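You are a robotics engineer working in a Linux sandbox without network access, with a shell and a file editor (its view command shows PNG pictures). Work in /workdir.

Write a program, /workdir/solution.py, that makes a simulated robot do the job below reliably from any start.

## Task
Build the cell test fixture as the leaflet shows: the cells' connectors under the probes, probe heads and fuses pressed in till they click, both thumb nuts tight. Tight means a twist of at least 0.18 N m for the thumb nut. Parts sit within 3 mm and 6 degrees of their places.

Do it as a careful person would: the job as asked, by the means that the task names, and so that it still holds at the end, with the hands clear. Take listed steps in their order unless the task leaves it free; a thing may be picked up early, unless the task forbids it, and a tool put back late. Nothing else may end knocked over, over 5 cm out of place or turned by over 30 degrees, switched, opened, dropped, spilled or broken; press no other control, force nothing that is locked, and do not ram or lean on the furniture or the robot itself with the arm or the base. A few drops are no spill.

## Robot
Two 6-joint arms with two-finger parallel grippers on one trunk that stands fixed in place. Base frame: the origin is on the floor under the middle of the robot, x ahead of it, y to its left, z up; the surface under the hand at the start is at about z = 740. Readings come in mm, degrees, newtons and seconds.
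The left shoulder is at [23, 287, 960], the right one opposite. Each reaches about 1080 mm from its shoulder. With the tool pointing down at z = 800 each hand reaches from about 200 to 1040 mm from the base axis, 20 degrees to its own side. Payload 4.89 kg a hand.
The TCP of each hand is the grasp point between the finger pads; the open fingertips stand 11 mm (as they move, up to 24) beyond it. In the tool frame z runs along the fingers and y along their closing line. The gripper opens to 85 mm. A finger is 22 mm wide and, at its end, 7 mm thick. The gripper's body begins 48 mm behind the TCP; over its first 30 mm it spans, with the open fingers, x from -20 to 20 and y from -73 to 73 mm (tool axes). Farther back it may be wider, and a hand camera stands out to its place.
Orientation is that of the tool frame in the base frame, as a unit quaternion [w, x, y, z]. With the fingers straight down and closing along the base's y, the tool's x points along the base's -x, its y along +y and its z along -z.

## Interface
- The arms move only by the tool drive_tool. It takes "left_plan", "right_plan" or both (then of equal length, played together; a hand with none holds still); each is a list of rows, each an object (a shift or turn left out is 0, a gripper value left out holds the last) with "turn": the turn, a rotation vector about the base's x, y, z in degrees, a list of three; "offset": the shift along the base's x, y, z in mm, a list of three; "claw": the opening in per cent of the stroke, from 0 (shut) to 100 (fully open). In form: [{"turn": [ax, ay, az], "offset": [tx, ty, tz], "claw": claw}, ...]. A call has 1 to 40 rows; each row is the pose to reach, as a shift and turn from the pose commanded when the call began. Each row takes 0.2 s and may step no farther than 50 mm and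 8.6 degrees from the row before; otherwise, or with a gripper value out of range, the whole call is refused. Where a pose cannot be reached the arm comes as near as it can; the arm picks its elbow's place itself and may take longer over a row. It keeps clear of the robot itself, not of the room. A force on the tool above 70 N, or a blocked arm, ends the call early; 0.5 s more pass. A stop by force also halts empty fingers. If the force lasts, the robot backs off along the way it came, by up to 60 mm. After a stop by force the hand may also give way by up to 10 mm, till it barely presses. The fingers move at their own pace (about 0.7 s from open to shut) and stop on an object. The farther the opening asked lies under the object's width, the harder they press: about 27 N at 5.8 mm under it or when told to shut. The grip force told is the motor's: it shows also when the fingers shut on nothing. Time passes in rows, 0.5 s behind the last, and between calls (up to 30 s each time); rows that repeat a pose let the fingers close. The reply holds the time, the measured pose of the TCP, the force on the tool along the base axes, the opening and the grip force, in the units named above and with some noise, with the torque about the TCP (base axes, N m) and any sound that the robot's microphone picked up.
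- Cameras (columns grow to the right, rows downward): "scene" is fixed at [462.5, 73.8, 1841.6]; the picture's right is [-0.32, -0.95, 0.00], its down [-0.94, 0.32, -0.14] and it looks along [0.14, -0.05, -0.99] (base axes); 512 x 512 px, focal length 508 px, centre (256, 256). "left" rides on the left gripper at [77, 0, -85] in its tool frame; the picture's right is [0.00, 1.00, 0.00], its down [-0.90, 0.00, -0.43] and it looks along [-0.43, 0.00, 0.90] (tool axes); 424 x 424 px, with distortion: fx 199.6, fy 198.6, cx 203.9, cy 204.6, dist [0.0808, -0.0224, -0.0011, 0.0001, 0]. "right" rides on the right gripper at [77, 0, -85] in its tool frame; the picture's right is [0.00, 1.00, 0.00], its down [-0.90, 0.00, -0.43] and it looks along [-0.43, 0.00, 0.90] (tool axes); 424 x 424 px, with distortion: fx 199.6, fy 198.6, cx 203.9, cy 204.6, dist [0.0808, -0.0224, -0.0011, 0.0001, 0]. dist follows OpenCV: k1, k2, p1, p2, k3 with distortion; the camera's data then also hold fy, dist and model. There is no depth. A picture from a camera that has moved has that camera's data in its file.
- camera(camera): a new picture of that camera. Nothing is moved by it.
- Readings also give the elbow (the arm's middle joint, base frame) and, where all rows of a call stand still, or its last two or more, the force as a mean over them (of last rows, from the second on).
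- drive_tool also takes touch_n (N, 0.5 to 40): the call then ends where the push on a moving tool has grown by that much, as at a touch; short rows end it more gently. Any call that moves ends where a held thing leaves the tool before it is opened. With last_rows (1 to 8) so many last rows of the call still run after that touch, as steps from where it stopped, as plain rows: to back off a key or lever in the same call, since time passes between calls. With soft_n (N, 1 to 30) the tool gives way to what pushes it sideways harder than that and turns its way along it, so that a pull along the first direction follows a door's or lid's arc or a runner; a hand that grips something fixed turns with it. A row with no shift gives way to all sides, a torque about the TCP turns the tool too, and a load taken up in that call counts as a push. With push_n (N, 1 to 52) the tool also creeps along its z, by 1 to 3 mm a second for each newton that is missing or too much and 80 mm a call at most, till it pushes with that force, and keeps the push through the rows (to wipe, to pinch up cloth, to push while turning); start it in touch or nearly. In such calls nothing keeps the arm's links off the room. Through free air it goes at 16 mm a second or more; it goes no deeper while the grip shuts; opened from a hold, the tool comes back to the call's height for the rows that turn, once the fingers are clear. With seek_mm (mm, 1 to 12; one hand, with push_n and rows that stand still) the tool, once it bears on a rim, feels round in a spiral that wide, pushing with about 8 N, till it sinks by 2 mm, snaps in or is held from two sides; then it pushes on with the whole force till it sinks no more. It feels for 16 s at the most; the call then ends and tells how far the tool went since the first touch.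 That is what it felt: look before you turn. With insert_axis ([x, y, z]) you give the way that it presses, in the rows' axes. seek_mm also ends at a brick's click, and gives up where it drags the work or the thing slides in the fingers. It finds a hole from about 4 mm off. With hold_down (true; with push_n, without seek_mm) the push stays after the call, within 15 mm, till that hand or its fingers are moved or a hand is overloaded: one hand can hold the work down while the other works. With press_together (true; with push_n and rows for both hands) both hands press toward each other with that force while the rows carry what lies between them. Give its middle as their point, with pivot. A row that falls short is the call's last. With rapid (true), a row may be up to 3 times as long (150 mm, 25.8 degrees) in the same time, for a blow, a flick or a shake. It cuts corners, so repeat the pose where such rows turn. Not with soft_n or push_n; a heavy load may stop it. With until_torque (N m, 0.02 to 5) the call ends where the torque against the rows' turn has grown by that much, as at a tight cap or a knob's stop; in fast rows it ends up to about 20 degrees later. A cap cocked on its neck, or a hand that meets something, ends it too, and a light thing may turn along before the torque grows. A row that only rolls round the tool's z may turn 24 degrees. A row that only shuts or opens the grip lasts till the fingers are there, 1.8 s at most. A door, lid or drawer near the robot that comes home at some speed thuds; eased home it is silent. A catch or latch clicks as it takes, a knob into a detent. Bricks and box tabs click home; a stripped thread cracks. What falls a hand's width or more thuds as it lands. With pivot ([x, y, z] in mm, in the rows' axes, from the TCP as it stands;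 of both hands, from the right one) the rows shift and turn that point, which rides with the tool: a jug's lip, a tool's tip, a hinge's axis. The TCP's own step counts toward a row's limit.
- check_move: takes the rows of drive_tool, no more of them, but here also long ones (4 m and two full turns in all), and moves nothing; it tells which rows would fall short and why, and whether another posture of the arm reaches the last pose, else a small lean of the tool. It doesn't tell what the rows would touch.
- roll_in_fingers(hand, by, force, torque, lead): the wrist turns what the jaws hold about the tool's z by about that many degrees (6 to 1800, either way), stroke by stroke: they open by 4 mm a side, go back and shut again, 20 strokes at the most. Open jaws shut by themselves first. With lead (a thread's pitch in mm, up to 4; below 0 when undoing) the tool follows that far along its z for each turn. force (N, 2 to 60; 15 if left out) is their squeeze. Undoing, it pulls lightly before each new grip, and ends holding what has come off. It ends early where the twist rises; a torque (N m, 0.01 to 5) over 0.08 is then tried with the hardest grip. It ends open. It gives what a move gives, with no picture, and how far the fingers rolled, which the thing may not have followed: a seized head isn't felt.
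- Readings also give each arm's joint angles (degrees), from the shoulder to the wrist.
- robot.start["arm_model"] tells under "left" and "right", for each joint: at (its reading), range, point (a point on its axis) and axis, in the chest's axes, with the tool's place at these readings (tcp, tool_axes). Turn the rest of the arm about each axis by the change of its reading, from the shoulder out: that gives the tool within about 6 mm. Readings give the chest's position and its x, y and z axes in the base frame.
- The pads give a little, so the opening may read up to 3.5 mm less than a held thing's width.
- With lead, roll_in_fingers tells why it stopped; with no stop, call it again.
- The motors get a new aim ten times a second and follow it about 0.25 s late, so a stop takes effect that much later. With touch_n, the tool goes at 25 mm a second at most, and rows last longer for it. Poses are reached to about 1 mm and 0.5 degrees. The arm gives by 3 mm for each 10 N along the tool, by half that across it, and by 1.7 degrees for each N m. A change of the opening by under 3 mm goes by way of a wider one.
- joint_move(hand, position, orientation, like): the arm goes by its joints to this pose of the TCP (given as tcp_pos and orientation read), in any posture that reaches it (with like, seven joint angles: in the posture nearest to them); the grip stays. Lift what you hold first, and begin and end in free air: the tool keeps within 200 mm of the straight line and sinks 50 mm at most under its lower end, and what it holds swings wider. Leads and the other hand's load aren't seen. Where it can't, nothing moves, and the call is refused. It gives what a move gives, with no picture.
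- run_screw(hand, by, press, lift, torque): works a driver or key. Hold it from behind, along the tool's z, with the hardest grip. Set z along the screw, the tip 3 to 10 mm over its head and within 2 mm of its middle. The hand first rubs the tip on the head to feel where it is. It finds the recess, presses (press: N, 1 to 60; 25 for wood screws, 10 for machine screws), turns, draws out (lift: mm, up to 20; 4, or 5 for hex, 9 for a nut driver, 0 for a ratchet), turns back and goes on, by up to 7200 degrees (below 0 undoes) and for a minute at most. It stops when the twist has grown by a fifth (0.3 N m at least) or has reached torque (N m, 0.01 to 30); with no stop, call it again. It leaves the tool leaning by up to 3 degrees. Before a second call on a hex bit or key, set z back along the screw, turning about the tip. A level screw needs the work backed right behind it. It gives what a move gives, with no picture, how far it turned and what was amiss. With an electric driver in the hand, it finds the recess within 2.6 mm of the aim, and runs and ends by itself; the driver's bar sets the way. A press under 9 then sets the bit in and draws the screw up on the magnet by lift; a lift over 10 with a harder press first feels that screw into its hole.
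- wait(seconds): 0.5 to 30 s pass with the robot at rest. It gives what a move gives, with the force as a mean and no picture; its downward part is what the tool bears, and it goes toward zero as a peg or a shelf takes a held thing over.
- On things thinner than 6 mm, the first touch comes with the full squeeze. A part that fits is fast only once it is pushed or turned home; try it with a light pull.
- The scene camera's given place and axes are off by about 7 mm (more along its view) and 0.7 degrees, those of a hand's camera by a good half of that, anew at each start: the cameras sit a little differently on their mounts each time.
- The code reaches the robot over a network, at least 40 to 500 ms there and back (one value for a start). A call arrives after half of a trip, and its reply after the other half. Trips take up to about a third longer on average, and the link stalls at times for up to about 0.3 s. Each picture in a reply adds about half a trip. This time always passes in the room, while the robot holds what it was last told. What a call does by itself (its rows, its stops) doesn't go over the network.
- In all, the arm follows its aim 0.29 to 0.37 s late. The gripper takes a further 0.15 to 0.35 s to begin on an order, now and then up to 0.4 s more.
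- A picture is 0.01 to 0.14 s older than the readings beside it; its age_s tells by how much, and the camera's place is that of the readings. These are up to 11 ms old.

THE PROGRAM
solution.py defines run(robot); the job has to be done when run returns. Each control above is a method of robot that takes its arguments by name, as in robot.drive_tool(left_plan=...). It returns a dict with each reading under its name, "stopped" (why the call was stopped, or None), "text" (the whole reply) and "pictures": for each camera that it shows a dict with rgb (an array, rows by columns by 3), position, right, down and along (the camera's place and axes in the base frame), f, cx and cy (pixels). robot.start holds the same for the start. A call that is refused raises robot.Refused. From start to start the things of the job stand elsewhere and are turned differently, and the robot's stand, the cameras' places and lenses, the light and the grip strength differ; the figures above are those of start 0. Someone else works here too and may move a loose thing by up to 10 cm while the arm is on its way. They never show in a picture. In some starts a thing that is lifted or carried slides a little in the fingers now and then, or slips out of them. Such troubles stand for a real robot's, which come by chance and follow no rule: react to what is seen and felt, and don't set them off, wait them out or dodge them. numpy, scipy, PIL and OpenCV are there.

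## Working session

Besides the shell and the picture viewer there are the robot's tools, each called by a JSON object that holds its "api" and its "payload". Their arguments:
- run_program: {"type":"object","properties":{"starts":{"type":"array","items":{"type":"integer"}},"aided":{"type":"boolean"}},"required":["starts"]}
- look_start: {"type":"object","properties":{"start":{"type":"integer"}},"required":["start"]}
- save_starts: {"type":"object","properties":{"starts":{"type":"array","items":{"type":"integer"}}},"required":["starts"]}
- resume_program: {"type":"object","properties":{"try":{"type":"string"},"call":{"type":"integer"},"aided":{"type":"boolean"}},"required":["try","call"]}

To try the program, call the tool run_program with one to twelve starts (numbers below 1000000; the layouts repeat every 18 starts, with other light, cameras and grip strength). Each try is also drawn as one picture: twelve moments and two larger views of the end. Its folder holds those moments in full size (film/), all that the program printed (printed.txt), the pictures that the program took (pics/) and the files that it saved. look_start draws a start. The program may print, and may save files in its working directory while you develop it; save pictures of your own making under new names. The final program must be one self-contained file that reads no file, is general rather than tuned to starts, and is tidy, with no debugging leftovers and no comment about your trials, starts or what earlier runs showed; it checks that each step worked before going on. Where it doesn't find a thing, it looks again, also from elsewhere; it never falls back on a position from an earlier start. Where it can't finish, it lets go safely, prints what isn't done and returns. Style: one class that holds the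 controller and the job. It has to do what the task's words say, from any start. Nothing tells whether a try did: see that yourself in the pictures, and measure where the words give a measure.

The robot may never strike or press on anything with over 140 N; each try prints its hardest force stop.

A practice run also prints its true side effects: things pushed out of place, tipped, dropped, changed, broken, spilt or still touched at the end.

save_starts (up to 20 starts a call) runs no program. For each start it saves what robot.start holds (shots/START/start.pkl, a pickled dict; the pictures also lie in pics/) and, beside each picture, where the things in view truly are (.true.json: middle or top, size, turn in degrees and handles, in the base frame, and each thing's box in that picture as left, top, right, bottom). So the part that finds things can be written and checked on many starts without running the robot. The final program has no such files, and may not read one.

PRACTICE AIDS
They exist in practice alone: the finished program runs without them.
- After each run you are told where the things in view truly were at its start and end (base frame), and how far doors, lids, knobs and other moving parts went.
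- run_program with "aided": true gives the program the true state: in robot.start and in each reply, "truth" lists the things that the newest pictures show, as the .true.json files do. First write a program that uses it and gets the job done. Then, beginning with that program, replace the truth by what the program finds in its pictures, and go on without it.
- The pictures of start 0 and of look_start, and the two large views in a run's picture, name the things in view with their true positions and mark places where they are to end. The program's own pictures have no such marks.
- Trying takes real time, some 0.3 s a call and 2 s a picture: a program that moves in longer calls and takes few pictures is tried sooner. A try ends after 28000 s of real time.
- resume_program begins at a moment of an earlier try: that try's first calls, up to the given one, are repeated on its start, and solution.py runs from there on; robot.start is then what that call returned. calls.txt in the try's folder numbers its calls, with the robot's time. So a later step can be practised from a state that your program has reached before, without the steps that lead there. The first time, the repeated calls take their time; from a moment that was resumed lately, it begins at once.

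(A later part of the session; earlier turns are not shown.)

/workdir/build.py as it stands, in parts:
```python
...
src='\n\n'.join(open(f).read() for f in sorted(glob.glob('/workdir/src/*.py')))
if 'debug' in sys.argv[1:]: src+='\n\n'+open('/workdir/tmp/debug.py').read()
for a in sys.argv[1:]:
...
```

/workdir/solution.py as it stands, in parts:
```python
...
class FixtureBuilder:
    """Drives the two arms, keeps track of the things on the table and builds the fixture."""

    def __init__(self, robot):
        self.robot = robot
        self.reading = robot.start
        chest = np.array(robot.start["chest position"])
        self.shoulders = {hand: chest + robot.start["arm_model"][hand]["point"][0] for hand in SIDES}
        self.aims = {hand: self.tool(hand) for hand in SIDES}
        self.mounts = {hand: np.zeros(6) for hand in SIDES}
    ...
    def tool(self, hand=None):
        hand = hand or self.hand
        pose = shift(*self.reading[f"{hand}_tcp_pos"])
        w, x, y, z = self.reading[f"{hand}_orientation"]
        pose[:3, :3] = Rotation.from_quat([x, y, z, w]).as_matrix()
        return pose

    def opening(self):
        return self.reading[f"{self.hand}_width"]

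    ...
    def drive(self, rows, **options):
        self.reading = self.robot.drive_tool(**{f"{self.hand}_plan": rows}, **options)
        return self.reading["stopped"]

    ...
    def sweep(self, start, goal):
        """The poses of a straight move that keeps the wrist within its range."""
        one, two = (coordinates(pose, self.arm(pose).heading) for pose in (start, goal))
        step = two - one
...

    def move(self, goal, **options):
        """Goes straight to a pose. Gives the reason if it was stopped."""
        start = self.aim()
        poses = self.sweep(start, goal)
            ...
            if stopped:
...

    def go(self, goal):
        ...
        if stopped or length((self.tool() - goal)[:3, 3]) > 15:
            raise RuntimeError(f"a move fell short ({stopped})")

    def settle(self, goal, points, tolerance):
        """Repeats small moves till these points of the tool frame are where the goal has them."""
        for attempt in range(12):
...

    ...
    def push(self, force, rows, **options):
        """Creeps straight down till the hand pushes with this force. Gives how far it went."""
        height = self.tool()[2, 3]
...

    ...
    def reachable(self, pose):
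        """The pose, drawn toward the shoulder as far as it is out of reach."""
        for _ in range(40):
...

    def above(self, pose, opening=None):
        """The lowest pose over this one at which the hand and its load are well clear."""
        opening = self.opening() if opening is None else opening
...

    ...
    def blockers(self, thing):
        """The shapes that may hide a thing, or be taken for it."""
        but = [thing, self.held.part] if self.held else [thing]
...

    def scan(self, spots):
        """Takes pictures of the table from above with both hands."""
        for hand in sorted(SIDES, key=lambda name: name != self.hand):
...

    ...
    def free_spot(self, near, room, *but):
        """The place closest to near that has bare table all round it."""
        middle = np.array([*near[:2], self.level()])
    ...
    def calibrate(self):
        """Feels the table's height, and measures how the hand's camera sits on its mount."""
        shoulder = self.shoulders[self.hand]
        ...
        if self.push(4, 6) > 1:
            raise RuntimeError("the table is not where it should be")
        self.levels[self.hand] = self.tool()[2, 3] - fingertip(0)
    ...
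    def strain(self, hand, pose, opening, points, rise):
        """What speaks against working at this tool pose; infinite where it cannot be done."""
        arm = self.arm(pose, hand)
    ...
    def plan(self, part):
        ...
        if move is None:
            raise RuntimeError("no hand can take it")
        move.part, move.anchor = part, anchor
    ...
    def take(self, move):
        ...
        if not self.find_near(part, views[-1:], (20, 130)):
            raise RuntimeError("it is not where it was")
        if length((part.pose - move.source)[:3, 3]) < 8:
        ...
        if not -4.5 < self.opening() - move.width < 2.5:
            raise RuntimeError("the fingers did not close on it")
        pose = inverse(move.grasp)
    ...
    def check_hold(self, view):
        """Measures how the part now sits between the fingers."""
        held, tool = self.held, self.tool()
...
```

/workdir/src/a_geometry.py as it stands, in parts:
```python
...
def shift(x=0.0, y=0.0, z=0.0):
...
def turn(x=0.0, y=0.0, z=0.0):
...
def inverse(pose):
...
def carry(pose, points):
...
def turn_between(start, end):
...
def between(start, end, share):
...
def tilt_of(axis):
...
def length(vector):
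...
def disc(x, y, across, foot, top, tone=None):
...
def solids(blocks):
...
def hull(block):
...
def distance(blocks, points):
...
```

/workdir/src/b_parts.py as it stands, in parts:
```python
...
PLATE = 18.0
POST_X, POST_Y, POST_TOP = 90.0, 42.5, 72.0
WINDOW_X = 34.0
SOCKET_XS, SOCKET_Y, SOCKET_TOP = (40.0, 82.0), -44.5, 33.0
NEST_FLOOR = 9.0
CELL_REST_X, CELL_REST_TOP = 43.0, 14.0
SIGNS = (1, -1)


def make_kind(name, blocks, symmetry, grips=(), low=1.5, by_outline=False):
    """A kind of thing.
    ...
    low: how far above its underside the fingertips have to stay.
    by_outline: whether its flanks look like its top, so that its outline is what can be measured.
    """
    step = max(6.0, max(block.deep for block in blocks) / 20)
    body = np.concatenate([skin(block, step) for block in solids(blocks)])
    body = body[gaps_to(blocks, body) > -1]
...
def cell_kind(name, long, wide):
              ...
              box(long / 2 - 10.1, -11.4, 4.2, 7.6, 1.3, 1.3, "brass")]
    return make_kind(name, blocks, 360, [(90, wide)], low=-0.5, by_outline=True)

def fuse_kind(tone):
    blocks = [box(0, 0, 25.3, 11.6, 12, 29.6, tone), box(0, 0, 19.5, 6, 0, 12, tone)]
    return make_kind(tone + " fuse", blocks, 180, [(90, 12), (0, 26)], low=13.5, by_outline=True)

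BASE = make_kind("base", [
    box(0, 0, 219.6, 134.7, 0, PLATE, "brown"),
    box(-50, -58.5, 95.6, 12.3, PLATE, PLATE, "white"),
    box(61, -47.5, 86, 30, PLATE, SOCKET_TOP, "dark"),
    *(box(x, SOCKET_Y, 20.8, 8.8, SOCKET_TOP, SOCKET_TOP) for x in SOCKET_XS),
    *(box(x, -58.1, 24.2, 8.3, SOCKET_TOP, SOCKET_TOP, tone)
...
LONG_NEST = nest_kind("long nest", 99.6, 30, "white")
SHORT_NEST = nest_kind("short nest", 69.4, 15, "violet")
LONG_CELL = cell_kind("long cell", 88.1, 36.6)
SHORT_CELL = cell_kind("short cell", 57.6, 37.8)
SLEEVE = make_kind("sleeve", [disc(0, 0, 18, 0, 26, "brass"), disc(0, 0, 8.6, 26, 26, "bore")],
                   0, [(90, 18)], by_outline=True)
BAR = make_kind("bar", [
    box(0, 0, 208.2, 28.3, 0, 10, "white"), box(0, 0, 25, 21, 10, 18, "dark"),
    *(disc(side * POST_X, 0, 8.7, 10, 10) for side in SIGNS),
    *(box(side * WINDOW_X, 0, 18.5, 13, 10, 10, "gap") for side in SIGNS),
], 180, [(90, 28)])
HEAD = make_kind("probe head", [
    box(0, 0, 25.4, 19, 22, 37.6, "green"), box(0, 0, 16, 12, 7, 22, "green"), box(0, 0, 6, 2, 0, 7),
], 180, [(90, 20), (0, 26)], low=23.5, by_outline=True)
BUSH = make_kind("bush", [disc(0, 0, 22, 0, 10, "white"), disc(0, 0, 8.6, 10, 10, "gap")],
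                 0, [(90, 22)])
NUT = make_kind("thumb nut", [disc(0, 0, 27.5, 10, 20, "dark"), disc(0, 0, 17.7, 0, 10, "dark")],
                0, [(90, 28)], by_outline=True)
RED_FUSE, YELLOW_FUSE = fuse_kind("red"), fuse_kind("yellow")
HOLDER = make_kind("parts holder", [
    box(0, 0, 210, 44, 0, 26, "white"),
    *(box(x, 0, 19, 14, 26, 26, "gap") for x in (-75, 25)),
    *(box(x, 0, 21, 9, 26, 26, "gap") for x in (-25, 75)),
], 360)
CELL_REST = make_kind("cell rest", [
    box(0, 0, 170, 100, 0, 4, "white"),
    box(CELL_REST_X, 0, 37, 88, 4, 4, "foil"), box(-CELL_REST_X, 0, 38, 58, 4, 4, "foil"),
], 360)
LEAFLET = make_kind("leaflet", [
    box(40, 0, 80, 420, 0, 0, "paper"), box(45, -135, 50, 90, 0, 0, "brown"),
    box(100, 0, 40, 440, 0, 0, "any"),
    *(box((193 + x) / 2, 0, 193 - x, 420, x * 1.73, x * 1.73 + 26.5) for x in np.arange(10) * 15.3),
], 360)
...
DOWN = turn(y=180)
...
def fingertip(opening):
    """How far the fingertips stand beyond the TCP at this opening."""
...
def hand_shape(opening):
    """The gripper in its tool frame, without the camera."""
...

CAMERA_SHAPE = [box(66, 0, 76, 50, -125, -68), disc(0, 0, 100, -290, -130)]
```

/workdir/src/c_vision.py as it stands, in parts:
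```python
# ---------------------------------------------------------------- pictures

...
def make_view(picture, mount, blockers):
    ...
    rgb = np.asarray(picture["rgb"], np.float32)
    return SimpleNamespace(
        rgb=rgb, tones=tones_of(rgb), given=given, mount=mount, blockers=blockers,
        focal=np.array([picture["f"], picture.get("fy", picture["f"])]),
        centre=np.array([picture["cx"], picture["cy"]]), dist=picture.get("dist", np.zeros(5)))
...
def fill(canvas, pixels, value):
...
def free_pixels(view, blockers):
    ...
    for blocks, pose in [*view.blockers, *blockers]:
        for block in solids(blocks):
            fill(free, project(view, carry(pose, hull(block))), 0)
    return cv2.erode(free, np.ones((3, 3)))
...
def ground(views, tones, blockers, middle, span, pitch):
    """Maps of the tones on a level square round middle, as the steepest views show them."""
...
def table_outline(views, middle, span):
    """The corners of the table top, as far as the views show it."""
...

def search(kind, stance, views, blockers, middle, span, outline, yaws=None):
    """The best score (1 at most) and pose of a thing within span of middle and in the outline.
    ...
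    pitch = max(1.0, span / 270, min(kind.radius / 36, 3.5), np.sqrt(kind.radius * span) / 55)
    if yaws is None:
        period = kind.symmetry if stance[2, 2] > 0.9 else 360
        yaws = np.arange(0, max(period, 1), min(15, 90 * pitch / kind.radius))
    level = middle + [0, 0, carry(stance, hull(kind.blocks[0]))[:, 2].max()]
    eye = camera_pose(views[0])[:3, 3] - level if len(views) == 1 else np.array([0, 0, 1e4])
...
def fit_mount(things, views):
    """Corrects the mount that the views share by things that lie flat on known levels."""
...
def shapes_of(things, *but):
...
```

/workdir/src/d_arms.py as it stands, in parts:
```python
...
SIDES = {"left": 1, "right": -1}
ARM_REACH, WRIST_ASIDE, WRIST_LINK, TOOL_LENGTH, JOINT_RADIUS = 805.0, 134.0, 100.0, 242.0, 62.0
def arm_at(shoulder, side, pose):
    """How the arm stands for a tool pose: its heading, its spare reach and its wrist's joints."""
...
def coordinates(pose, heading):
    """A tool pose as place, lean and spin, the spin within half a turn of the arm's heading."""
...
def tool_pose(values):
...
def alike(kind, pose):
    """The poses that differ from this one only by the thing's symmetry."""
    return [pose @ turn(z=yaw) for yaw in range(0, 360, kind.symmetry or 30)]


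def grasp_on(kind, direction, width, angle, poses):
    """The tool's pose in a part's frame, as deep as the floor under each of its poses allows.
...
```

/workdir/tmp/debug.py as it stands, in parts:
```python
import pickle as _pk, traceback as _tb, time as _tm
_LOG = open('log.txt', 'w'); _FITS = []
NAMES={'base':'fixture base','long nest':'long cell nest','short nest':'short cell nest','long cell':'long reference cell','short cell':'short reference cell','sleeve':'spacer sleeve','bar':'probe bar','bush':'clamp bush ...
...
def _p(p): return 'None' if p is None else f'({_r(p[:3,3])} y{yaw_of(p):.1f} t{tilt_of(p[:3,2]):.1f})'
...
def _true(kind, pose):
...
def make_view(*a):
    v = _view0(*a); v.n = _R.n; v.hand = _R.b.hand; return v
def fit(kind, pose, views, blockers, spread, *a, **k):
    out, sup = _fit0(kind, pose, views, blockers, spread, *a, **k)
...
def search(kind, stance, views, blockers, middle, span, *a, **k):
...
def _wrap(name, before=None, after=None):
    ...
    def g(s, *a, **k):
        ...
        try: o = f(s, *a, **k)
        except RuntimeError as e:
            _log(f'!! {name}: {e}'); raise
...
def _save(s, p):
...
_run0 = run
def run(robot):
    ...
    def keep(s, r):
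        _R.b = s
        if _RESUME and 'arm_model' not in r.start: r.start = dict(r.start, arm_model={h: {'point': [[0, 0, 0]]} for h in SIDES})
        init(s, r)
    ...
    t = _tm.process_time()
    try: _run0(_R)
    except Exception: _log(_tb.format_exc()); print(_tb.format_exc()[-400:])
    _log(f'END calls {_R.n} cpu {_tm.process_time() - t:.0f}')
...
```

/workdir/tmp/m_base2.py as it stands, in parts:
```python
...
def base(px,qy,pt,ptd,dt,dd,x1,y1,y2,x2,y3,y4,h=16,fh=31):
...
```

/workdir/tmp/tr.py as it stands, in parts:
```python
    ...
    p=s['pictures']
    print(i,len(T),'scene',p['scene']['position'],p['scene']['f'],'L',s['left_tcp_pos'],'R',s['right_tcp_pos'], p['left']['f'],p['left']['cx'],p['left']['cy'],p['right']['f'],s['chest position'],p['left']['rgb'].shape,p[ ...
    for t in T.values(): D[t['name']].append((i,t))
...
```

View /workdir/tmp/a.png

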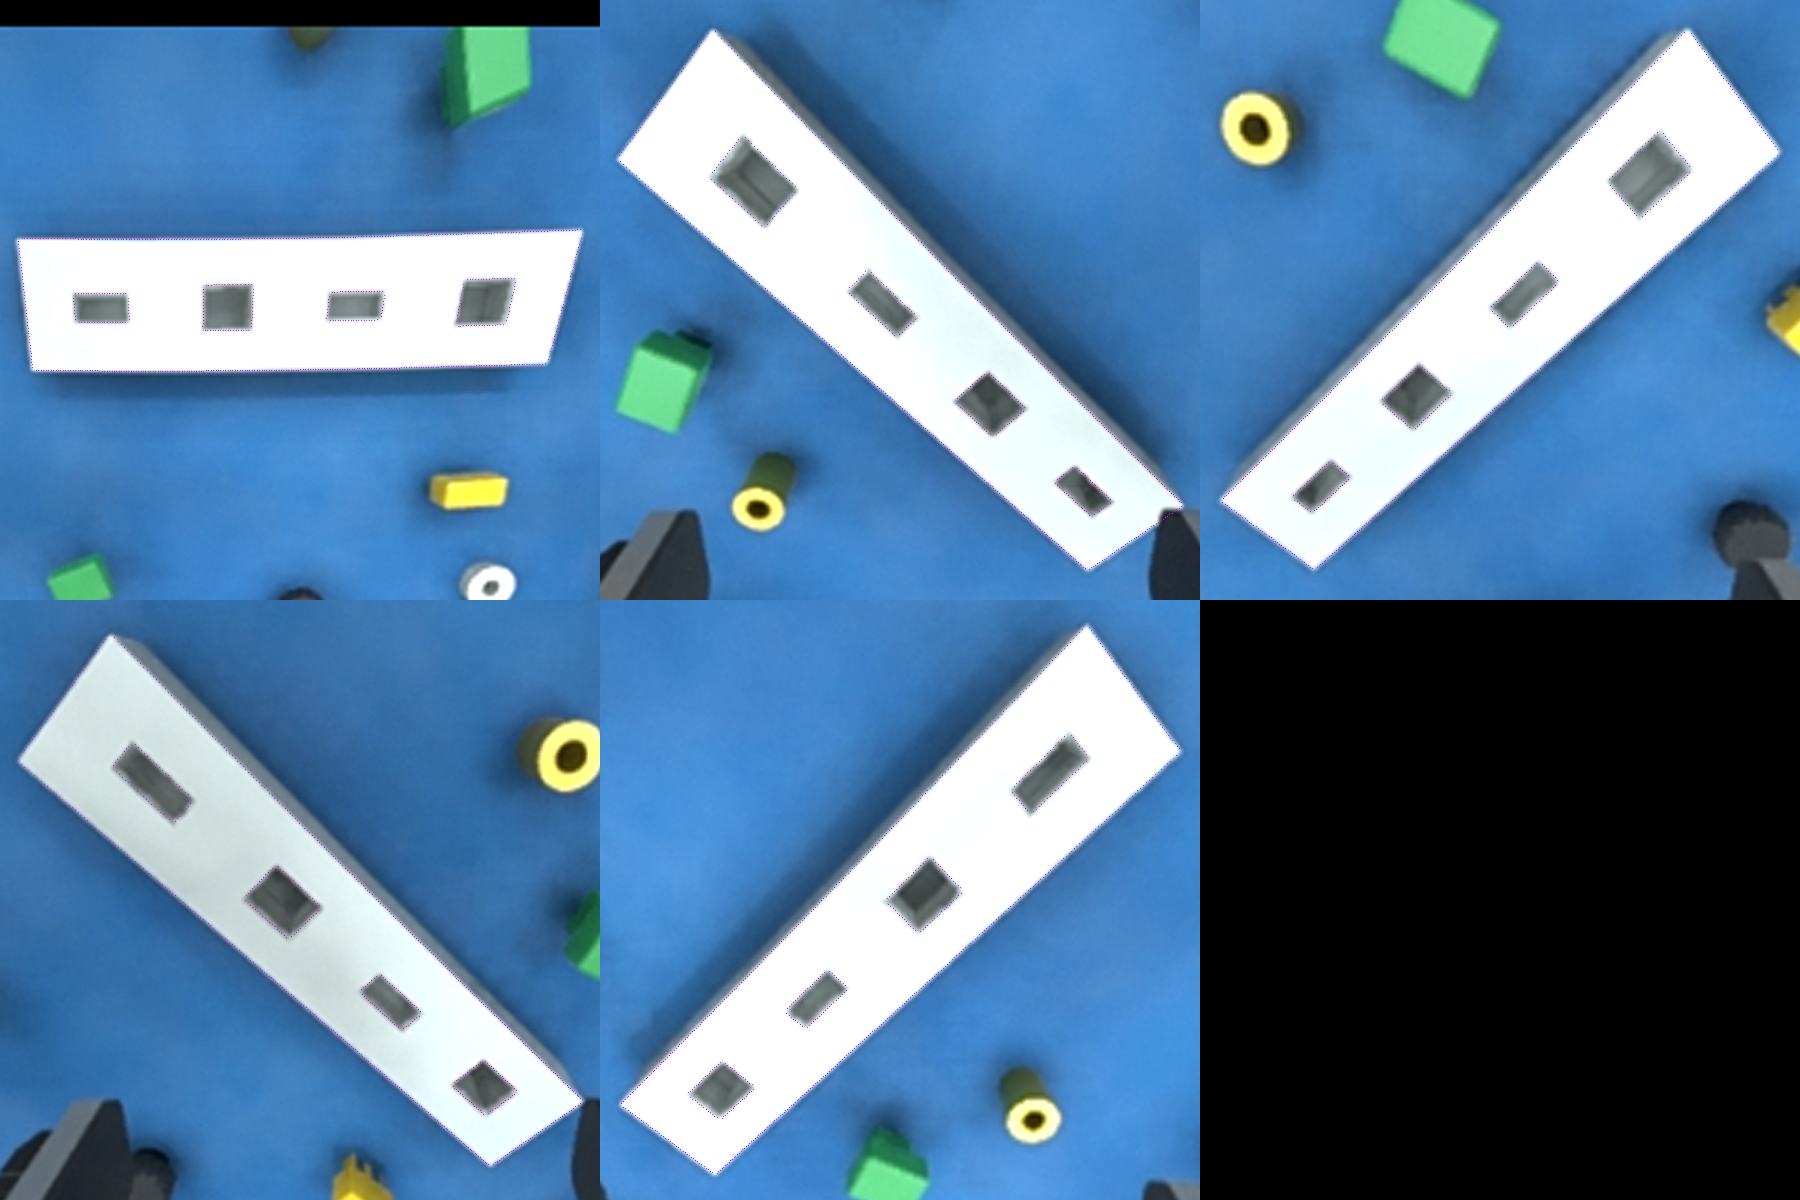

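```bash
cd /workdir && cp src/e_job.py tmp/e_job_v1.py && python3 - <<'E'
def sub(f,a,b,cnt=1):
    s=open(f).read(); assert a in s,(f,a); open(f,'w').write(s.replace(a,b,cnt))
B='src/b_parts.py'
sub(B,'''def make_kind(name, blocks, symmetry, grips=(), low=1.5, by_outline=False):''','''def make_kind(name, blocks, symmetry, grips=(), low=1.5, by_outline=False, falls=(),
              reversible=False):''')
sub(B,'''so that its outline is what can be measured.
''','''so that its outline is what can be measured.
    falls: the turns that take it from upright to the other stances in which it can rest.
    reversible: whether either end may be its top.
''')
sub(B,'''    return SimpleNamespace(
        name=name, blocks=blocks, symmetry=symmetry, grips=grips, low=low, by_outline=by_outline,
        body=body, height=body[:, 2].max(), radius=length(body[:, :2]).max())''','''    stances = [shift(z=-carry(fall, body)[:, 2].min()) @ fall for fall in (np.eye(4), *falls)]
    return SimpleNamespace(
        name=name, blocks=blocks, symmetry=symmetry, grips=grips, low=low, by_outline=by_outline,
        stances=stances, reversible=reversible, body=body, height=body[:, 2].max(),
        radius=length(body[:, :2]).max())''')
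sub(B,'''SIGNS = (1, -1)
''','''SIGNS = (1, -1)
ON_END, ON_FACE, ON_TOP = turn(y=90), turn(x=90), turn(x=180)
''')
sub(B,"low=-0.5, by_outline=True","low=-0.3, by_outline=True")
sub(B,'''[(90, 12), (0, 26)], low=13.5, by_outline=True)''','''[(90, 12), (0, 26)], low=13.5, by_outline=True,
                     falls=(ON_END, ON_FACE, ON_TOP))''')
sub(B,'''0, [(90, 18)], by_outline=True)''','''0, [(90, 18)], by_outline=True, falls=(ON_END,), reversible=True)''')
sub(B,'''low=23.5, by_outline=True)''','''low=23.5, by_outline=True, falls=(ON_END, ON_FACE, ON_TOP))''')
sub(B,'''0, [(90, 22)])''','''0, [(90, 22)], falls=(ON_END,), reversible=True)''')
sub(B,'''0, [(90, 28)], by_outline=True)''','''0, [(90, 28)], by_outline=True, falls=(ON_END, ON_TOP))''')
sub(B,'19, 14, 26, 26','19.5, 15.4, 26, 26'); sub(B,'21, 9, 26, 26','21.4, 9.6, 26, 26')
sub(B,'''disc(0, 0, 100, -290, -130)]''','''disc(0, 0, 100, -290, -130)]
CAMERA_CORNERS = np.concatenate([hull(block) for block in CAMERA_SHAPE])''')
C='src/c_vision.py'
sub(C,'''        for block in solids(blocks):
            fill(free''','''        for block in blocks:
            fill(free''')
sub(C,'''def search(kind, stance, views, blockers, middle, span, outline, yaws=None):''','''def search(kind, stance, views, blockers, middle, span, outline):''')
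sub(C,'''    if yaws is None:
        period = kind.symmetry if stance[2, 2] > 0.9 else 360
        yaws = np.arange(0, max(period, 1), min(15, 90 * pitch / kind.radius))
''','''    period = kind.symmetry if abs(stance[2, 2]) > 0.98 else 360
    yaws = np.arange(0, max(period, 1), min(15, 90 * pitch / kind.radius))
''')
D='src/d_arms.py'
sub(D,'''    return [pose @ turn(z=yaw) for yaw in range(0, 360, kind.symmetry or 30)]
''','''    ends = [pose, pose @ shift(z=kind.height) @ ON_TOP] if kind.reversible else [pose]
    return [end @ turn(z=yaw) for end in ends for yaw in range(0, 360, kind.symmetry or 30)]


def apart(kind, one, two):
    """By how much a thing is shifted and turned between two poses, its symmetry aside."""
    two = min(alike(kind, two), key=lambda pose: length(turn_between(pose, one)))
    angle = length(turn_between(one, two)) if kind.symmetry else tilt_of(two[:3, 2] @ one[:3, :3])
    middle = [0, 0, kind.height / 2]
    return length(carry(one, middle) - carry(two, middle)), angle
''')
E
cat > src/e_job.py <<'E'
# ---------------------------------------------------------------- the job

# Each step: the kind of part, its seat on the base, and how far above the seat it first meets it.
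STEPS = [
    (LONG_NEST, shift(-45, 9.5, PLATE), 7), (SHORT_NEST, shift(22.6, 24.5, PLATE), 7),
    (LONG_CELL, shift(-45, 9.5, PLATE + NEST_FLOOR) @ turn(z=90), 5),
    (SHORT_CELL, shift(22.6, 24.5, PLATE + NEST_FLOOR) @ turn(z=90), 5),
    *((SLEEVE, shift(side * POST_X, POST_Y, PLATE), 54) for side in SIGNS),
    (BAR, shift(0, POST_Y, PLATE + 26), 28),
    *((HEAD, shift(side * WINDOW_X, POST_Y, PLATE + 14), 22) for side in SIGNS),
    *((BUSH, shift(side * POST_X, POST_Y, PLATE + 36), 18) for side in SIGNS),
    *((NUT, shift(side * POST_X, POST_Y, PLATE + 46), 8) for side in SIGNS),
    *((kind, shift(x, SOCKET_Y, SOCKET_TOP - 12), 12)
      for kind, x in zip((RED_FUSE, YELLOW_FUSE), SOCKET_XS)),
]
CELLS, PLUGS = (LONG_CELL, SHORT_CELL), (HEAD, RED_FUSE, YELLOW_FUSE)
BENCH_MIDDLE, BENCH_SPAN = (720.0, 0.0), 640
NEAR_VIEWS = [(560, 430, 0), (560, 130, 0)]
FAR_VIEWS = [(820, 80, -90), (800, 400, 90), (740, 330, 0)]
RELAYS = [(560, 0), (450, 120), (450, -120), (700, 0)]
FOUND, SEEN, CLEAR = 0.3, 0.35, 0.7
STROKE = 85.0
GIVE = 0.47
NUT_TORQUE, NUT_LEAD = 0.26, 1.25

# Where a part is to be put: on which thing (None for the table), its possible poses there, how far
# above them it first meets something, and how far the hand may lean.
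Place = namedtuple("Place", "anchor poses entry lean")


class Setback(Exception):
    """A step did not work out, but may be tried again."""


class FixtureBuilder:
    """Drives the two arms, keeps track of the things on the table and builds the fixture."""

    def __init__(self, robot):
        self.robot = robot
        self.reading = robot.start
        chest = np.array(robot.start["chest position"])
        self.shoulders = {hand: chest + robot.start["arm_model"][hand]["point"][0] for hand in SIDES}
        self.aims = {hand: self.tool(hand) for hand in SIDES}
        self.mounts = {hand: np.zeros(6) for hand in SIDES}
        self.levels = dict.fromkeys(SIDES, 740.0)
        self.hand = "left"
        self.held = None
        self.sunk = 0.0
        self.clicked = False
        self.views = []
        self.outline = None
        self.base, self.leaflet, self.holder, self.rest = (
            SimpleNamespace(kind=kind, pose=None) for kind in (BASE, LEAFLET, HOLDER, CELL_REST))
        self.parts = [SimpleNamespace(kind=kind, pose=None, last=None, seat=seat, entry=entry,
                                      fitted=False) for kind, seat, entry in STEPS]
        self.things = [self.base, self.leaflet, self.holder, self.rest, *self.parts]

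    # ------------------------------------------------------------ readings and plain moves

    def tool(self, hand=None):
        hand = hand or self.hand
        pose = shift(*self.reading[f"{hand}_tcp_pos"])
        w, x, y, z = self.reading[f"{hand}_orientation"]
        pose[:3, :3] = Rotation.from_quat([x, y, z, w]).as_matrix()
        return pose

    def opening(self):
        return self.reading[f"{self.hand}_width"]

    def level(self):
        return self.levels[self.hand]

    def aim(self):
        """The best guess of the commanded pose.

        Every move lands with a little scatter, and a push leaves the command under the tool.
        """
        aim, tool = self.aims[self.hand], self.tool()
        near = length((aim - tool)[:3, 3]) < 4
        return shift(z=-self.sunk) @ (between(aim, tool, 0.5) if near else tool)

    def drive(self, rows, **options):
        self.reading = self.robot.drive_tool(**{f"{self.hand}_plan": rows}, **options)
        self.clicked |= any(sound in self.reading["text"] for sound in ("snap", "click"))
        if self.held and self.opening() < self.held.width - 6:
            part, self.held, self.sunk = self.held.part, None, 0.0
            part.pose, part.last = None, self.tool()[:3, 3]
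            raise Setback("it slipped out of the fingers")
        return self.reading["stopped"]

    def arm(self, pose, hand=None):
        hand = hand or self.hand
        return arm_at(self.shoulders[hand], SIDES[hand], pose)

    def sweep(self, start, goal):
        """The poses of a straight move that keeps the wrist within its range."""
        one, two = (coordinates(pose, self.arm(pose).heading) for pose in (start, goal))
        step = two - one
        count = int(max(length(step[:3]) / 40, (length(step[3:5]) + abs(step[5])) / 7.5)) + 1
        return [tool_pose(one + step * (index + 1) / count) for index in range(count)]

    def move(self, goal, **options):
        """Goes straight to a pose. Gives the reason if it was stopped."""
        start, self.sunk = self.aim(), 0.0
        poses = self.sweep(start, goal)
        for first in range(0, len(poses), 22):
            leg = poses[first:first + 22]
            stopped = self.drive([{"offset": (pose - start)[:3, 3].tolist(),
                                   "turn": turn_between(start, pose).tolist()}
                                  for pose in leg + leg[-1:]], **options)
            start = self.aims[self.hand] = self.tool() if stopped else leg[-1]
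            if stopped:
                return stopped
        return None

    def go(self, goal):
        stopped = self.move(goal)
        if stopped or length((self.tool() - goal)[:3, 3]) > 15:
            raise Setback(f"a move fell short ({stopped})")

    def settle(self, goal, points, tolerance):
        """Repeats small moves till these points of the tool frame are where the goal has them."""
        for attempt in range(12):
            error = np.abs(carry(self.tool(), points) - carry(goal, points))
            limit = np.array(tolerance) * (1 + attempt / 8)
            if length(error[:, :2]).max() < limit[0] and error[:, 2].max() < limit[1]:
                return
            if self.move(shift(z=limit[1] * 0.5 * (-1) ** attempt) @ goal, touch_n=6):
                return

    def grip(self, opening):
        if abs(opening - self.opening()) > 3 or self.reading[f"{self.hand}_grasp_force"] > 5:
            self.drive([{"claw": float(np.clip(100 * opening / STROKE, 0, 100))}] * 2)

    def push(self, force, rows, **options):
        """Creeps straight down till the hand pushes with this force. Gives how far it went."""
        height = self.tool()[2, 3]
        self.drive([{"offset": [0, 0, 0]}] * rows, push_n=force, insert_axis=[0, 0, -1], **options)
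        self.aims[self.hand] = self.tool()
        self.sunk = GIVE * max(0.0, self.reading[f"{self.hand}_force"][2])
        return height - self.tool()[2, 3]

    # ------------------------------------------------------------ moves among the things

    def obstacles(self, *but):
        but += (self.held.part,) if self.held else ()
        return np.concatenate([np.zeros((0, 3))] + [
            carry(thing.pose, thing.kind.body) for thing in self.things
            if thing.pose is not None and not any(thing is other for other in but)])

    def clearance(self, pose, opening, points, hand=None, loaded=True):
        """How near the hand, its wrist and what it holds come to these points or the table."""
        joints = self.arm(pose, hand).joints
        local = carry(inverse(pose), points)
        near = local[length(local) < 170]
        high = points[points[:, 2] > joints[:, 2].min() - JOINT_RADIUS - 40]
        gaps = [distance(hand_shape(opening), near),
                distance(CAMERA_SHAPE, local[local[:, 2] < -20]),
                carry(pose, CAMERA_CORNERS)[:, 2].min() - self.level(),
                joints[:, 2].min() - self.level() - JOINT_RADIUS,
                *(length(high - joint).min(initial=np.inf) - JOINT_RADIUS for joint in joints)]
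        if self.held and loaded:
            gaps.append(distance(self.held.part.kind.blocks, carry(inverse(self.held.pose), near)))
        return min(gaps)

    def reachable(self, pose):
        """The pose, drawn toward the shoulder as far as it is out of reach."""
        for _ in range(80):
            if self.arm(pose).spare > -6:
                break
            inward = (self.shoulders[self.hand] - pose[:3, 3])[:2]
            pose = shift(*5 * inward / length(inward)) @ pose
        return pose

    def above(self, pose, opening=0.0):
        """The lowest pose over this one at which the hand and its load are well clear."""
        opening, points = max(opening, self.opening()), self.obstacles()
        lowest = carry(pose, [0, 0, fingertip(opening)])[2]
        if self.held:
            lowest = min(lowest, carry(pose @ self.held.pose, self.held.part.kind.body)[:, 2].min())
        for rise in max(0.0, self.level() + 55 - lowest) + np.arange(0, 260, 8):
            raised = self.reachable(shift(z=rise) @ pose)
            if self.clearance(raised, opening, points) > 16:
                return raised
        raise Setback("there is no room for the hand")

    def rise(self):
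        goal = self.above(self.tool())
        if length((goal - self.tool())[:3, 3]) > 5:
            self.go(goal)

    def travel(self, goal):
        """Goes to a pose in free air, over or round what stands between."""
        self.rise()
        start, points = self.tool(), self.obstacles()
        floor = max(start[2, 3], goal[2, 3])
        for back, rise in product((0, 100, 200), (0, 25, 50, 80, 130)):
            ends = [self.reachable(shift(-back, 0, floor + rise - pose[2, 3]) @ pose)
                    for pose in (start, goal)]
            corners = [start, *ends, goal]
            if back + rise == 0 and abs(start[2, 3] - goal[2, 3]) < 25:
                corners = [start, goal]
            poses = [pose for pair in zip(corners, corners[1:]) for pose in self.sweep(*pair)[:-1]]
            if all(self.clearance(pose, self.opening(), points) > 12 for pose in poses):
                for corner, following in zip(corners[1:], corners[2:]):
                    if min(length((corner - other)[:3, 3]) for other in (self.tool(), following)) > 8:
                        self.go(corner)
                self.go(goal)
                return
        raise Setback("there is no free way for the hand")

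    def park(self):
        self.travel(shift(430, 480 * SIDES[self.hand], self.level() + 280) @ DOWN)

    def use(self, hand):
        if hand != self.hand:
            self.park()
            self.hand = hand

    def hands(self):
        """The hands that are free to work, the one in use first."""
        return [self.hand] + [hand for hand in SIDES if hand != self.hand and not self.held]

    # ------------------------------------------------------------ looking

    def look(self):
        picture = self.robot.camera(camera=self.hand)["pictures"][self.hand]
        blockers = [(hand_shape(self.opening()), self.tool())]
        if self.held:
            blockers.append((self.held.part.kind.blocks, self.tool() @ self.held.pose))
        return make_view(picture, self.mounts[self.hand], blockers)

    def look_round(self, place, stations):
        """Pictures of a place from several sides; each station is a spin and a height."""
        self.rise()
        if not self.held:
            self.grip(STROKE)
        heading, views = self.arm(shift(*place) @ DOWN).heading, []
        for spin, height in stations:
            pose = shift(*place[:2], self.level() + height) @ turn(z=heading + spin) @ DOWN
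            self.travel(self.above(pose))
            views.append(self.look())
        return views

    def scan(self, spots):
        """Takes pictures of the table from above with both hands."""
        for hand in self.hands():
            self.use(hand)
            for x, y, yaw in spots:
                side = SIDES[hand]
                pose = shift(x, y * side, self.level() + 220) @ turn(z=yaw * side) @ DOWN
                if self.clearance(pose, STROKE, self.obstacles()) > 30:
                    self.travel(self.reachable(pose))
                    self.grip(STROKE)
                    self.views.append(self.look())
            spots = spots[::-1]

    def blockers(self, thing):
        """The shapes that may hide a thing, or be taken for it."""
        but = [thing, self.held.part] if self.held else [thing]
        return shapes_of(self.things, *but)

    def masks(self, thing, height):
        """Those parts of the blockers that rise above the level on which a thing rests."""
        return [([block for block in blocks
                  if carry(pose, hull(block))[:, 2].max() > height + 2 or height < self.level() + 2],
                 pose) for blocks, pose in self.blockers(thing)]

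    def spot(self, thing):
        """Looks for an upright thing all over the table in the pictures of the scans."""
        middle, span = np.array([*BENCH_MIDDLE, self.level()]), BENCH_SPAN
        if thing.kind in CELLS and self.rest.pose is not None:
            along = CELL_REST_X if thing.kind is LONG_CELL else -CELL_REST_X
            middle, span = carry(self.rest.pose, [along, 0, CELL_REST_TOP]), 25
        score, pose = search(thing.kind, np.eye(4), self.views, self.masks(thing, middle[2]),
                             middle, span, self.outline)
        thing.pose = pose if score > FOUND else None

    def survey(self):
        """Finds the things on the table and calibrates both hands."""
        self.hand = "right"
        self.park()
        self.hand = "left"
        middle = np.array([*BENCH_MIDDLE, self.level()])
        for spots in (NEAR_VIEWS, FAR_VIEWS):
            self.scan(spots)
            self.outline = table_outline(self.views, middle, BENCH_SPAN + 60)
            self.spot(self.leaflet)
        large = [part for part in self.parts if part.kind.radius > 25]
        for thing in (self.base, self.holder, self.rest, *large):
            self.spot(thing)
        if self.base.pose is None:
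            raise Setback("the base is not to be seen")
        for hand in self.hands():
            self.use(hand)
            self.calibrate()
        for kind in (*PLUGS, SLEEVE, NUT, BUSH):
            for part in self.parts:
                if part.kind is kind:
                    self.spot(part)

    def free_spot(self, near, room, *but):
        """The place closest to near that has bare table all round it."""
        middle = np.array([*near[:2], self.level()])
        spots, maps = ground(self.views, ["table"], [], middle, 350, 5)
        free = np.uint8(maps["table"] > 0.8)
        for x, y, _ in (self.obstacles(*but) - spots[0, 0]) / 5:
            cv2.circle(free, (round(x), round(y)), 1, 0, -1)
        gaps = 5 * cv2.distanceTransform(np.pad(free, 1), cv2.DIST_L2, 5)[1:-1, 1:-1]
        cost = length(spots - middle) + 20 * np.maximum(room - gaps, 0)
        return spots[np.unravel_index(cost.argmin(), cost.shape)]

    def calibrate(self):
        """Feels the table's height, and measures how the hand's camera sits on its mount."""
        shoulder = self.shoulders[self.hand]
        place = min((thing.pose[:3, 3] for thing in (self.base, self.holder)
                     if thing.pose is not None), key=lambda point: length(point - shoulder))
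        spot = self.free_spot(place + 0.1 * (shoulder - place), 60)
        self.grip(0)
        self.travel(shift(*spot) @ shift(z=130) @ DOWN)
        self.go(shift(z=-75) @ self.tool())
        self.push(4, 28)
        if self.push(4, 5) > 0.5 and self.push(4, 20) > 20:
            raise Setback("the table is not where it should be")
        self.levels[self.hand] = self.tool()[2, 3] - fingertip(0)
        self.go(shift(z=110) @ self.tool())
        views = self.look_round(place, ((-135, 130), (-45, 170), (45, 130), (135, 170)))
        near = [thing for thing in (self.base, self.holder, *self.parts) if thing.pose is not None
                and not thing.kind.by_outline and length(thing.pose[:3, 3] - place) < 220]
        for thing in near:
            thing.pose[2, 3] = self.level()
        fit_mount(near, views)
        self.views += views

    def measure(self, thing, pose, views, depth=1.0, tilt=0.0):
        """Fits a thing's edges, starting from a pose. Gives the pose found and its support."""
        spins_unseen = not thing.kind.symmetry and abs(pose[2, 2]) > 0.9
        spread = [4, 4, depth, tilt, tilt, 0 if spins_unseen else 8]
        return fit(thing.kind, pose, views, self.blockers(thing), spread)

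    def sight(self, thing, view):
        """Measures a thing anew, round where it was. Gives by how much it has shifted and turned."""
        kind, before = thing.kind, thing.pose
        middle = np.array([*before[:2, 3], carry(before, kind.body)[:, 2].min()])
        best = self.measure(thing, before, [view])
        for span in (20, 130):
            if best[1] < CLEAR:
                score, pose = search(kind, shift(*-middle) @ before, [view],
                                     self.masks(thing, middle[2]), middle, span, self.outline)
                found = self.measure(thing, pose, [view])
                if score > FOUND and found[1] > best[1] + 0.05:
                    best = found
        if best[1] < SEEN:
            return np.inf, np.inf
        self.update(thing, min(alike(kind, best[0]),
                               key=lambda pose: length(turn_between(pose, before))))
        return apart(kind, before, thing.pose)

    def update(self, thing, pose):
        if thing is self.base:
            for part in self.parts:
                if part.fitted:
                    part.pose = pose @ inverse(thing.pose) @ part.pose
        thing.pose = pose

    def supports(self, thing, place):
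        """The level surfaces near a place on which a thing may rest: their heights and outlines."""
        yield self.level(), self.outline
        for blocks, pose in self.blockers(thing):
            for block in solids(blocks):
                corners = carry(pose, hull(block))
                if (thing in self.parts and blocks is not LEAFLET.blocks and block.deep > 25
                        and block.wide > 30 and length((corners - place)[:, :2]).min() < 130):
                    yield corners[:, 2].max(), corners[:, :2]

    def locate(self, thing, place):
        """Looks for a thing near a place from three sides, however it lies. Tells if it is there."""
        pose = shift(*place[:2], self.level() + 100) @ DOWN
        self.use(max(self.hands(), key=lambda hand: min(self.arm(pose, hand).spare, 0)))
        views = self.look_round(place, ((-120, 100), (0, 100), (120, 100)))
        guesses = [self.base.pose @ thing.seat] if thing in self.parts else []
        for stance, (height, outline) in product(thing.kind.stances, self.supports(thing, place)):
            score, pose = search(thing.kind, stance, views, self.masks(thing, height),
                                 np.array([*place[:2], height]), 170, outline)
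            if score > FOUND:
                guesses.append(pose)
        best = None, SEEN
        for guess, (depth, tilt, doubt) in product(guesses, ((1, 0, 0), (5, 15, 0.1))):
            pose, support = self.measure(thing, guess, views, depth, tilt)
            if support - doubt > best[1]:
                best = pose, support - doubt
        if best[0] is not None:
            self.update(thing, best[0])
        return best[0] is not None

    def seek(self, part):
        """Looks for a part where it was last, and then all over the table."""
        if part.last is not None and self.locate(part, part.last):
            return
        self.views, tried = [], []
        self.scan(NEAR_VIEWS + FAR_VIEWS)
        middle = np.array([*BENCH_MIDDLE, self.level()])
        for _ in range(3):
            _, pose = max((search(part.kind, stance, self.views, self.blockers(part) + tried, middle,
                                  BENCH_SPAN, self.outline) for stance in part.kind.stances),
                          key=lambda found: found[0])
            if self.locate(part, pose[:3, 3]):
                return
            tried.append(([disc(0, 0, 200, 0, 1)], shift(*pose[:2, 3], self.level())))
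        raise Setback("it is not to be found")

    # ------------------------------------------------------------ choosing a grasp

    def strain(self, hand, pose, opening, points, rise, lean=60):
        """What speaks against working at this tool pose; infinite where it cannot be done."""
        tilt = tilt_of(-pose[:3, 2])
        if tilt > lean + 3 or abs(pose[2, 1]) > 0.3:
            return np.inf
        arm = self.arm(pose, hand)
        spare = min(arm.spare, self.arm(shift(z=rise) @ pose, hand).spare)
        spin = abs(coordinates(pose, arm.heading)[5] - arm.heading)
        if spare < 0 or spin > 168 - 0.4 * tilt:
            return np.inf
        gap = self.clearance(shift(z=3) @ pose, opening, points, hand, loaded=False)
        if gap < 2:
            return np.inf
        return tilt + 60 / gap + (spin / 60) ** 2 + max(0, 30 - spare) / 4

    def places(self, part, to_seat=True):
        """Where a part may go next, best first: its seat, or a place to take it anew from."""
        kind, on_top = part.kind, part.pose[2, 2] < -0.5
        if to_seat:
            yield Place(self.base, alike(kind, part.seat), part.entry, 0 if kind is NUT else 20)
        if kind in PLUGS and not on_top and self.holder.pose is not None:
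            depth = kind.blocks[0].foot
            pockets = [shift(x, 0, HOLDER.height - depth)
                       for x in ((-75, 25) if kind is HEAD else (-25, 75))]
            for pocket in sorted(pockets, key=lambda pose: abs((self.holder.pose @ pose)[1, 3])):
                yield Place(self.holder, alike(kind, pocket), depth, 60)
            return
        for near in RELAYS:
            spot = shift(*self.free_spot(np.array(near), kind.radius + 50, part))
            for stance in kind.stances[1:-1] if on_top else kind.stances[:1]:
                yield Place(None, [spot @ turn(z=yaw) @ stance for yaw in range(0, 360, 30)], 0, 60)

    def target(self, place, hand, grasp, width, points):
        """The strain of the easiest way to put a part in a place with this grasp, and its pose."""
        frame = place.anchor.pose if place.anchor else np.eye(4)
        return min(((self.strain(hand, frame @ pose @ grasp, width + 8, points, place.entry + 10,
                                 place.lean), pose) for pose in place.poses),
                   key=lambda option: option[0])

    def plan(self, part):
        """The hand and the grasp that bring a part to the best place that it can get to."""
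        kind, points = part.kind, self.obstacles(part)
        for place in self.places(part):
            moves = []
            for (direction, width), flip, angle in product(kind.grips, (0, 180), range(-180, 180, 10)):
                axis = (turn(z=direction + flip - 90) @ turn(y=angle))[:3, 2]
                if tilt_of(place.poses[0][:3, :3] @ axis) > place.lean + 3:
                    continue
                for hand in SIDES:
                    options = []
                    for source in alike(kind, part.pose):
                        grasp = grasp_on(kind, direction + flip, width, angle, [source, place.poses[0]])
                        options.append(SimpleNamespace(
                            cost=self.strain(hand, source @ grasp, width + 14, points, 50),
                            hand=hand, grasp=grasp, width=width, source=source))
                    move = min(options, key=lambda option: option.cost)
                    if move.cost < np.inf:
                        move.cost += self.target(place, hand, move.grasp, width, points)[0]
                        move.cost += 5 * (width != kind.grips[0][1]) + 2 * (hand != self.hand)
                        moves.append(move)
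            best = min(moves, key=lambda move: move.cost, default=None)
            if best and best.cost < np.inf:
                return best
        part.pose, part.last = None, part.pose[:3, 3]
        raise Setback("no hand can take it")

    # ------------------------------------------------------------ taking and putting

    def confirm(self, part, shift_limit, turn_limit):
        """Measures a part anew, and makes sure that it is still about where it was."""
        shifted, turned = self.sight(part, self.look())
        if shifted == np.inf:
            part.pose, part.last = None, part.pose[:3, 3]
            raise Setback("it is not where it was")
        if shifted > shift_limit or turned > turn_limit:
            raise Setback("it is not quite where it was")

    def take(self, part):
        move = self.plan(part)
        self.use(move.hand)
        part.pose, opening = move.source, move.width + 14
        self.travel(self.above(part.pose @ move.grasp, opening))
        self.grip(opening)
        self.confirm(part, 10, 15)
        overlap = fingertip(move.width) - carry(inverse(move.grasp), part.kind.body)[:, 2].min()
        self.go(part.pose @ move.grasp @ shift(z=-overlap - 8))
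        self.confirm(part, 2.5, 6)
        goal = part.pose @ move.grasp
        self.move(goal @ shift(z=-1), touch_n=6)
        self.settle(goal, np.array([[0, 0, 20]]), (1.2, 0.8))
        if self.tool()[2, 3] < goal[2, 3] + 3:
            self.grip(0)
        if not -4.5 < self.opening() - move.width < 2.5:
            self.grip(opening)
            self.go(goal @ shift(z=-overlap - 8))
            raise Setback("the fingers did not close on it")
        pose = inverse(move.grasp)
        pose[[0, 2], 3] = (inverse(self.tool()) @ part.pose)[[0, 2], 3]
        self.held = SimpleNamespace(part=part, pose=pose, width=self.opening(), tries=0)

    def check_hold(self, view):
        """Measures how the part now sits between the fingers."""
        held, tool = self.held, self.tool()
        own = SimpleNamespace(**{**vars(view), "blockers": view.blockers[:1]})
        pose, support = fit(held.part.kind, tool @ held.pose, [own], [],
                            [1.5, 0.5, 0.5, 0, 2, 0.5], axes=tool)
        if support > 0.5:
            held.pose = inverse(tool) @ pose

    def choose_place(self):
        """The best place for the part in the hand, and its pose there."""
        held, points = self.held, self.obstacles()
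        for place in self.places(held.part, to_seat=held.tries < 3):
            strain, pose = self.target(place._replace(lean=place.lean + 4), self.hand,
                                       inverse(held.pose), held.width, points)
            if strain < np.inf:
                return place, pose
        raise Setback("there is no place for it")

    def align(self, place, pose):
        """Brings the held part just over a place. Gives the tool's pose for the part to sit there."""
        held = self.held

        def goal():
            return (place.anchor.pose @ pose if place.anchor else pose) @ inverse(held.pose)

        def check(limit):
            view = self.look()
            self.check_hold(view)
            shifted = self.sight(place.anchor, view)[0] if place.anchor else 0
            if shifted == np.inf:
                self.locate(place.anchor, place.anchor.pose[:3, 3])
            if shifted > limit:
                raise Setback(f"the {place.anchor.kind.name} is not where it was")

        self.travel(self.above(goal()))
        check(10)
        self.go(shift(z=place.entry + 9) @ goal())
        check(2.5)
        self.settle(shift(z=place.entry + 4) @ goal(), carry(held.pose, held.part.kind.body),
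                    (0.55 if place.anchor else 2.0, 2.0))
        return goal()

    def lower(self, height, entry):
        """Lowers the held part to this height of the tool, feeling for the way in if it must."""
        self.push(5, min(40, int(entry / 1.4) + 9))
        for options in ({}, {"seek_mm": 2}, {"seek_mm": 4}):
            if self.tool()[2, 3] < height or (options and not entry):
                break
            self.push(9, 8, **options)
        return self.tool()[2, 3] < height

    def press_home(self):
        for force in (10, 16, 24, 34):
            self.push(force, 8)
            if self.clicked:
                return True
        return False

    def tighten(self):
        self.held = None
        for _ in range(4):
            self.reading = self.robot.roll_in_fingers(
                hand=self.hand, by=1800, torque=NUT_TORQUE, lead=NUT_LEAD)
            self.aims[self.hand], self.sunk = self.tool(), 0.0
            if "twist" in self.reading["text"]:
                return True
        return False

    def put(self):
        """Puts the held part on its seat, or in a place from which it can be taken anew."""
        held, part, kind = self.held, self.held.part, self.held.part.kind
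        place, pose = self.choose_place()
        held.tries += 1
        self.rise()
        self.check_hold(self.look())
        goal, on_seat = self.align(place, pose), place.anchor is self.base
        self.clicked = False
        play = 6.5 if on_seat and kind in (*PLUGS, NUT) else 2.0
        done = self.lower(goal[2, 3] + play, place.entry)
        if place.anchor and not done:
            raise Setback("it does not go in")
        if on_seat and kind in PLUGS:
            done = self.press_home()
        elif on_seat and kind is NUT:
            done = self.tighten()
        self.left = self.tool()[2, 3] - goal[2, 3]
        part.pose, self.held = goal @ held.pose, None
        self.grip(held.width + 8)
        self.go(shift(z=min(kind.height - kind.low, 18) + 14) @ self.tool())
        if on_seat:
            self.check_seat(part, done)

    def check_seat(self, part, done):
        """Looks whether a part that has been let go sits where it belongs."""
        seat = part.pose
        pose, support = self.measure(part, seat, [self.look()], depth=0.5)
        shifted, turned = apart(part.kind, seat, pose)
        if not done or (support > CLEAR and (shifted > 3 or turned > 6)):
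            raise Setback("it does not sit right")
        part.fitted = True

    # ------------------------------------------------------------ the whole job

    def install(self, part):
        for _ in range(14):
            try:
                if not self.held:
                    if part.pose is None:
                        self.seek(part)
                    self.take(part)
                self.put()
            except (Setback, self.robot.Refused) as setback:
                print(f"{part.kind.name}: {setback}")
            if part.fitted:
                return
        raise Setback(f"the {part.kind.name} could not be fitted")

    def build(self):
        if self.outline is None:
            self.survey()
        for part in self.parts:
            if not part.fitted:
                self.install(part)
        self.park()


def run(robot):
    FixtureBuilder(robot).build()
E
python3 - <<'E'
def sub(f,a,b,cnt=1):
    s=open(f).read(); assert a in s,(f,a); open(f,'w').write(s.replace(a,b,cnt))
D='/workdir/tmp/debug.py'
sub(D,"except RuntimeError as e:","except Setback as e:")
s=open(D).read()
import re
s=re.sub(r"_wrap\('plan'.*\n","""_wrap('plan', None, lambda s, m, *a: f'  PLAN {m.hand} cost {m.cost:.0f} w {m.width} lean {tilt_of(-m.grasp[:3,2]):.0f} from {_p(m.source)}')
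_wrap('choose_place', None, lambda s, o: f'  PLACE {o[0].anchor.kind.name if o[0].anchor else "table"} {_p(o[1])}')
_wrap('take'); _wrap('seek', lambda s, p: _save(s, p).replace('==', '  SEEK'))
_wrap('locate', None, lambda s, o, t, p: f'  LOCATE {o} {_p(t.pose)} {_true(t.kind, t.pose)}')
""",s)
s=re.sub(r"_wrap\('put'.*\n","_wrap('put', None, lambda s, o: f'  LEFT {s.left:.1f}')\n",s)
s=s.replace("""tilt {t['tilt']}\"""","""tilt {t['tilt']}\"""").replace("    try: _run0(_R)","    globals()['print'] = lambda *a, **k: _print(*a, **k) if k else None\n    try: _run0(_R)").replace("print(_tb.format_exc()[-400:])","_print(_tb.format_exc()[-150:])").replace("_LOG = open(","_print = print\n_LOG = open(")
open(D,'w').write(s)
E
grep -n "SimpleNamespace" src/*.py | wc -l; cat tmp/t_plan.py
```

```text
10
from lib import *
for s in map(int,sys.argv[1:]):
    st=pickle.load(open(f'shots/{s}/start.pkl','rb')); b=FixtureBuilder(SimpleNamespace(start=st)); T=truth(s); t0=time.time()
    for th in b.things:
        c=[t for t in T if t['name']==NAMES.get(th.kind.name,th.kind.name)]
        if c: T.remove(c[0]); th.pose=shift(*c[0]['centre'][:2],c[0]['foot_top_z'][0])@turn(z=c[0]['yaw'])
    out=[]
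    for p in b.parts:
        if p.pose is None: out.append('?'); continue
        m=b.choose_move(p,alike(p.kind,b.base.pose@p.seat),(0,) if p.kind is NUT else (0,-10,10,-20,20,-30,30),p.entry)
        o=f"{m.hand[0]}{tilt_of(-m.grasp[:3,2]):.0f}/{m.cost:.0f}" if m else 'X'
        if m is None:
            p.pose=shift(500,0,740); m=b.choose_move(p,alike(p.kind,b.base.pose@p.seat),(0,) if p.kind is NUT else (0,-10,10,-20,20,-30,30),p.entry); o+='' if m else '!!'
        out.append(p.kind.name[:2]+p.kind.name.split()[-1][:2]+':'+o); p.pose=b.base.pose@p.seat
    print(s,f'{time.time()-t0:.0f}s',' '.join(out))
```

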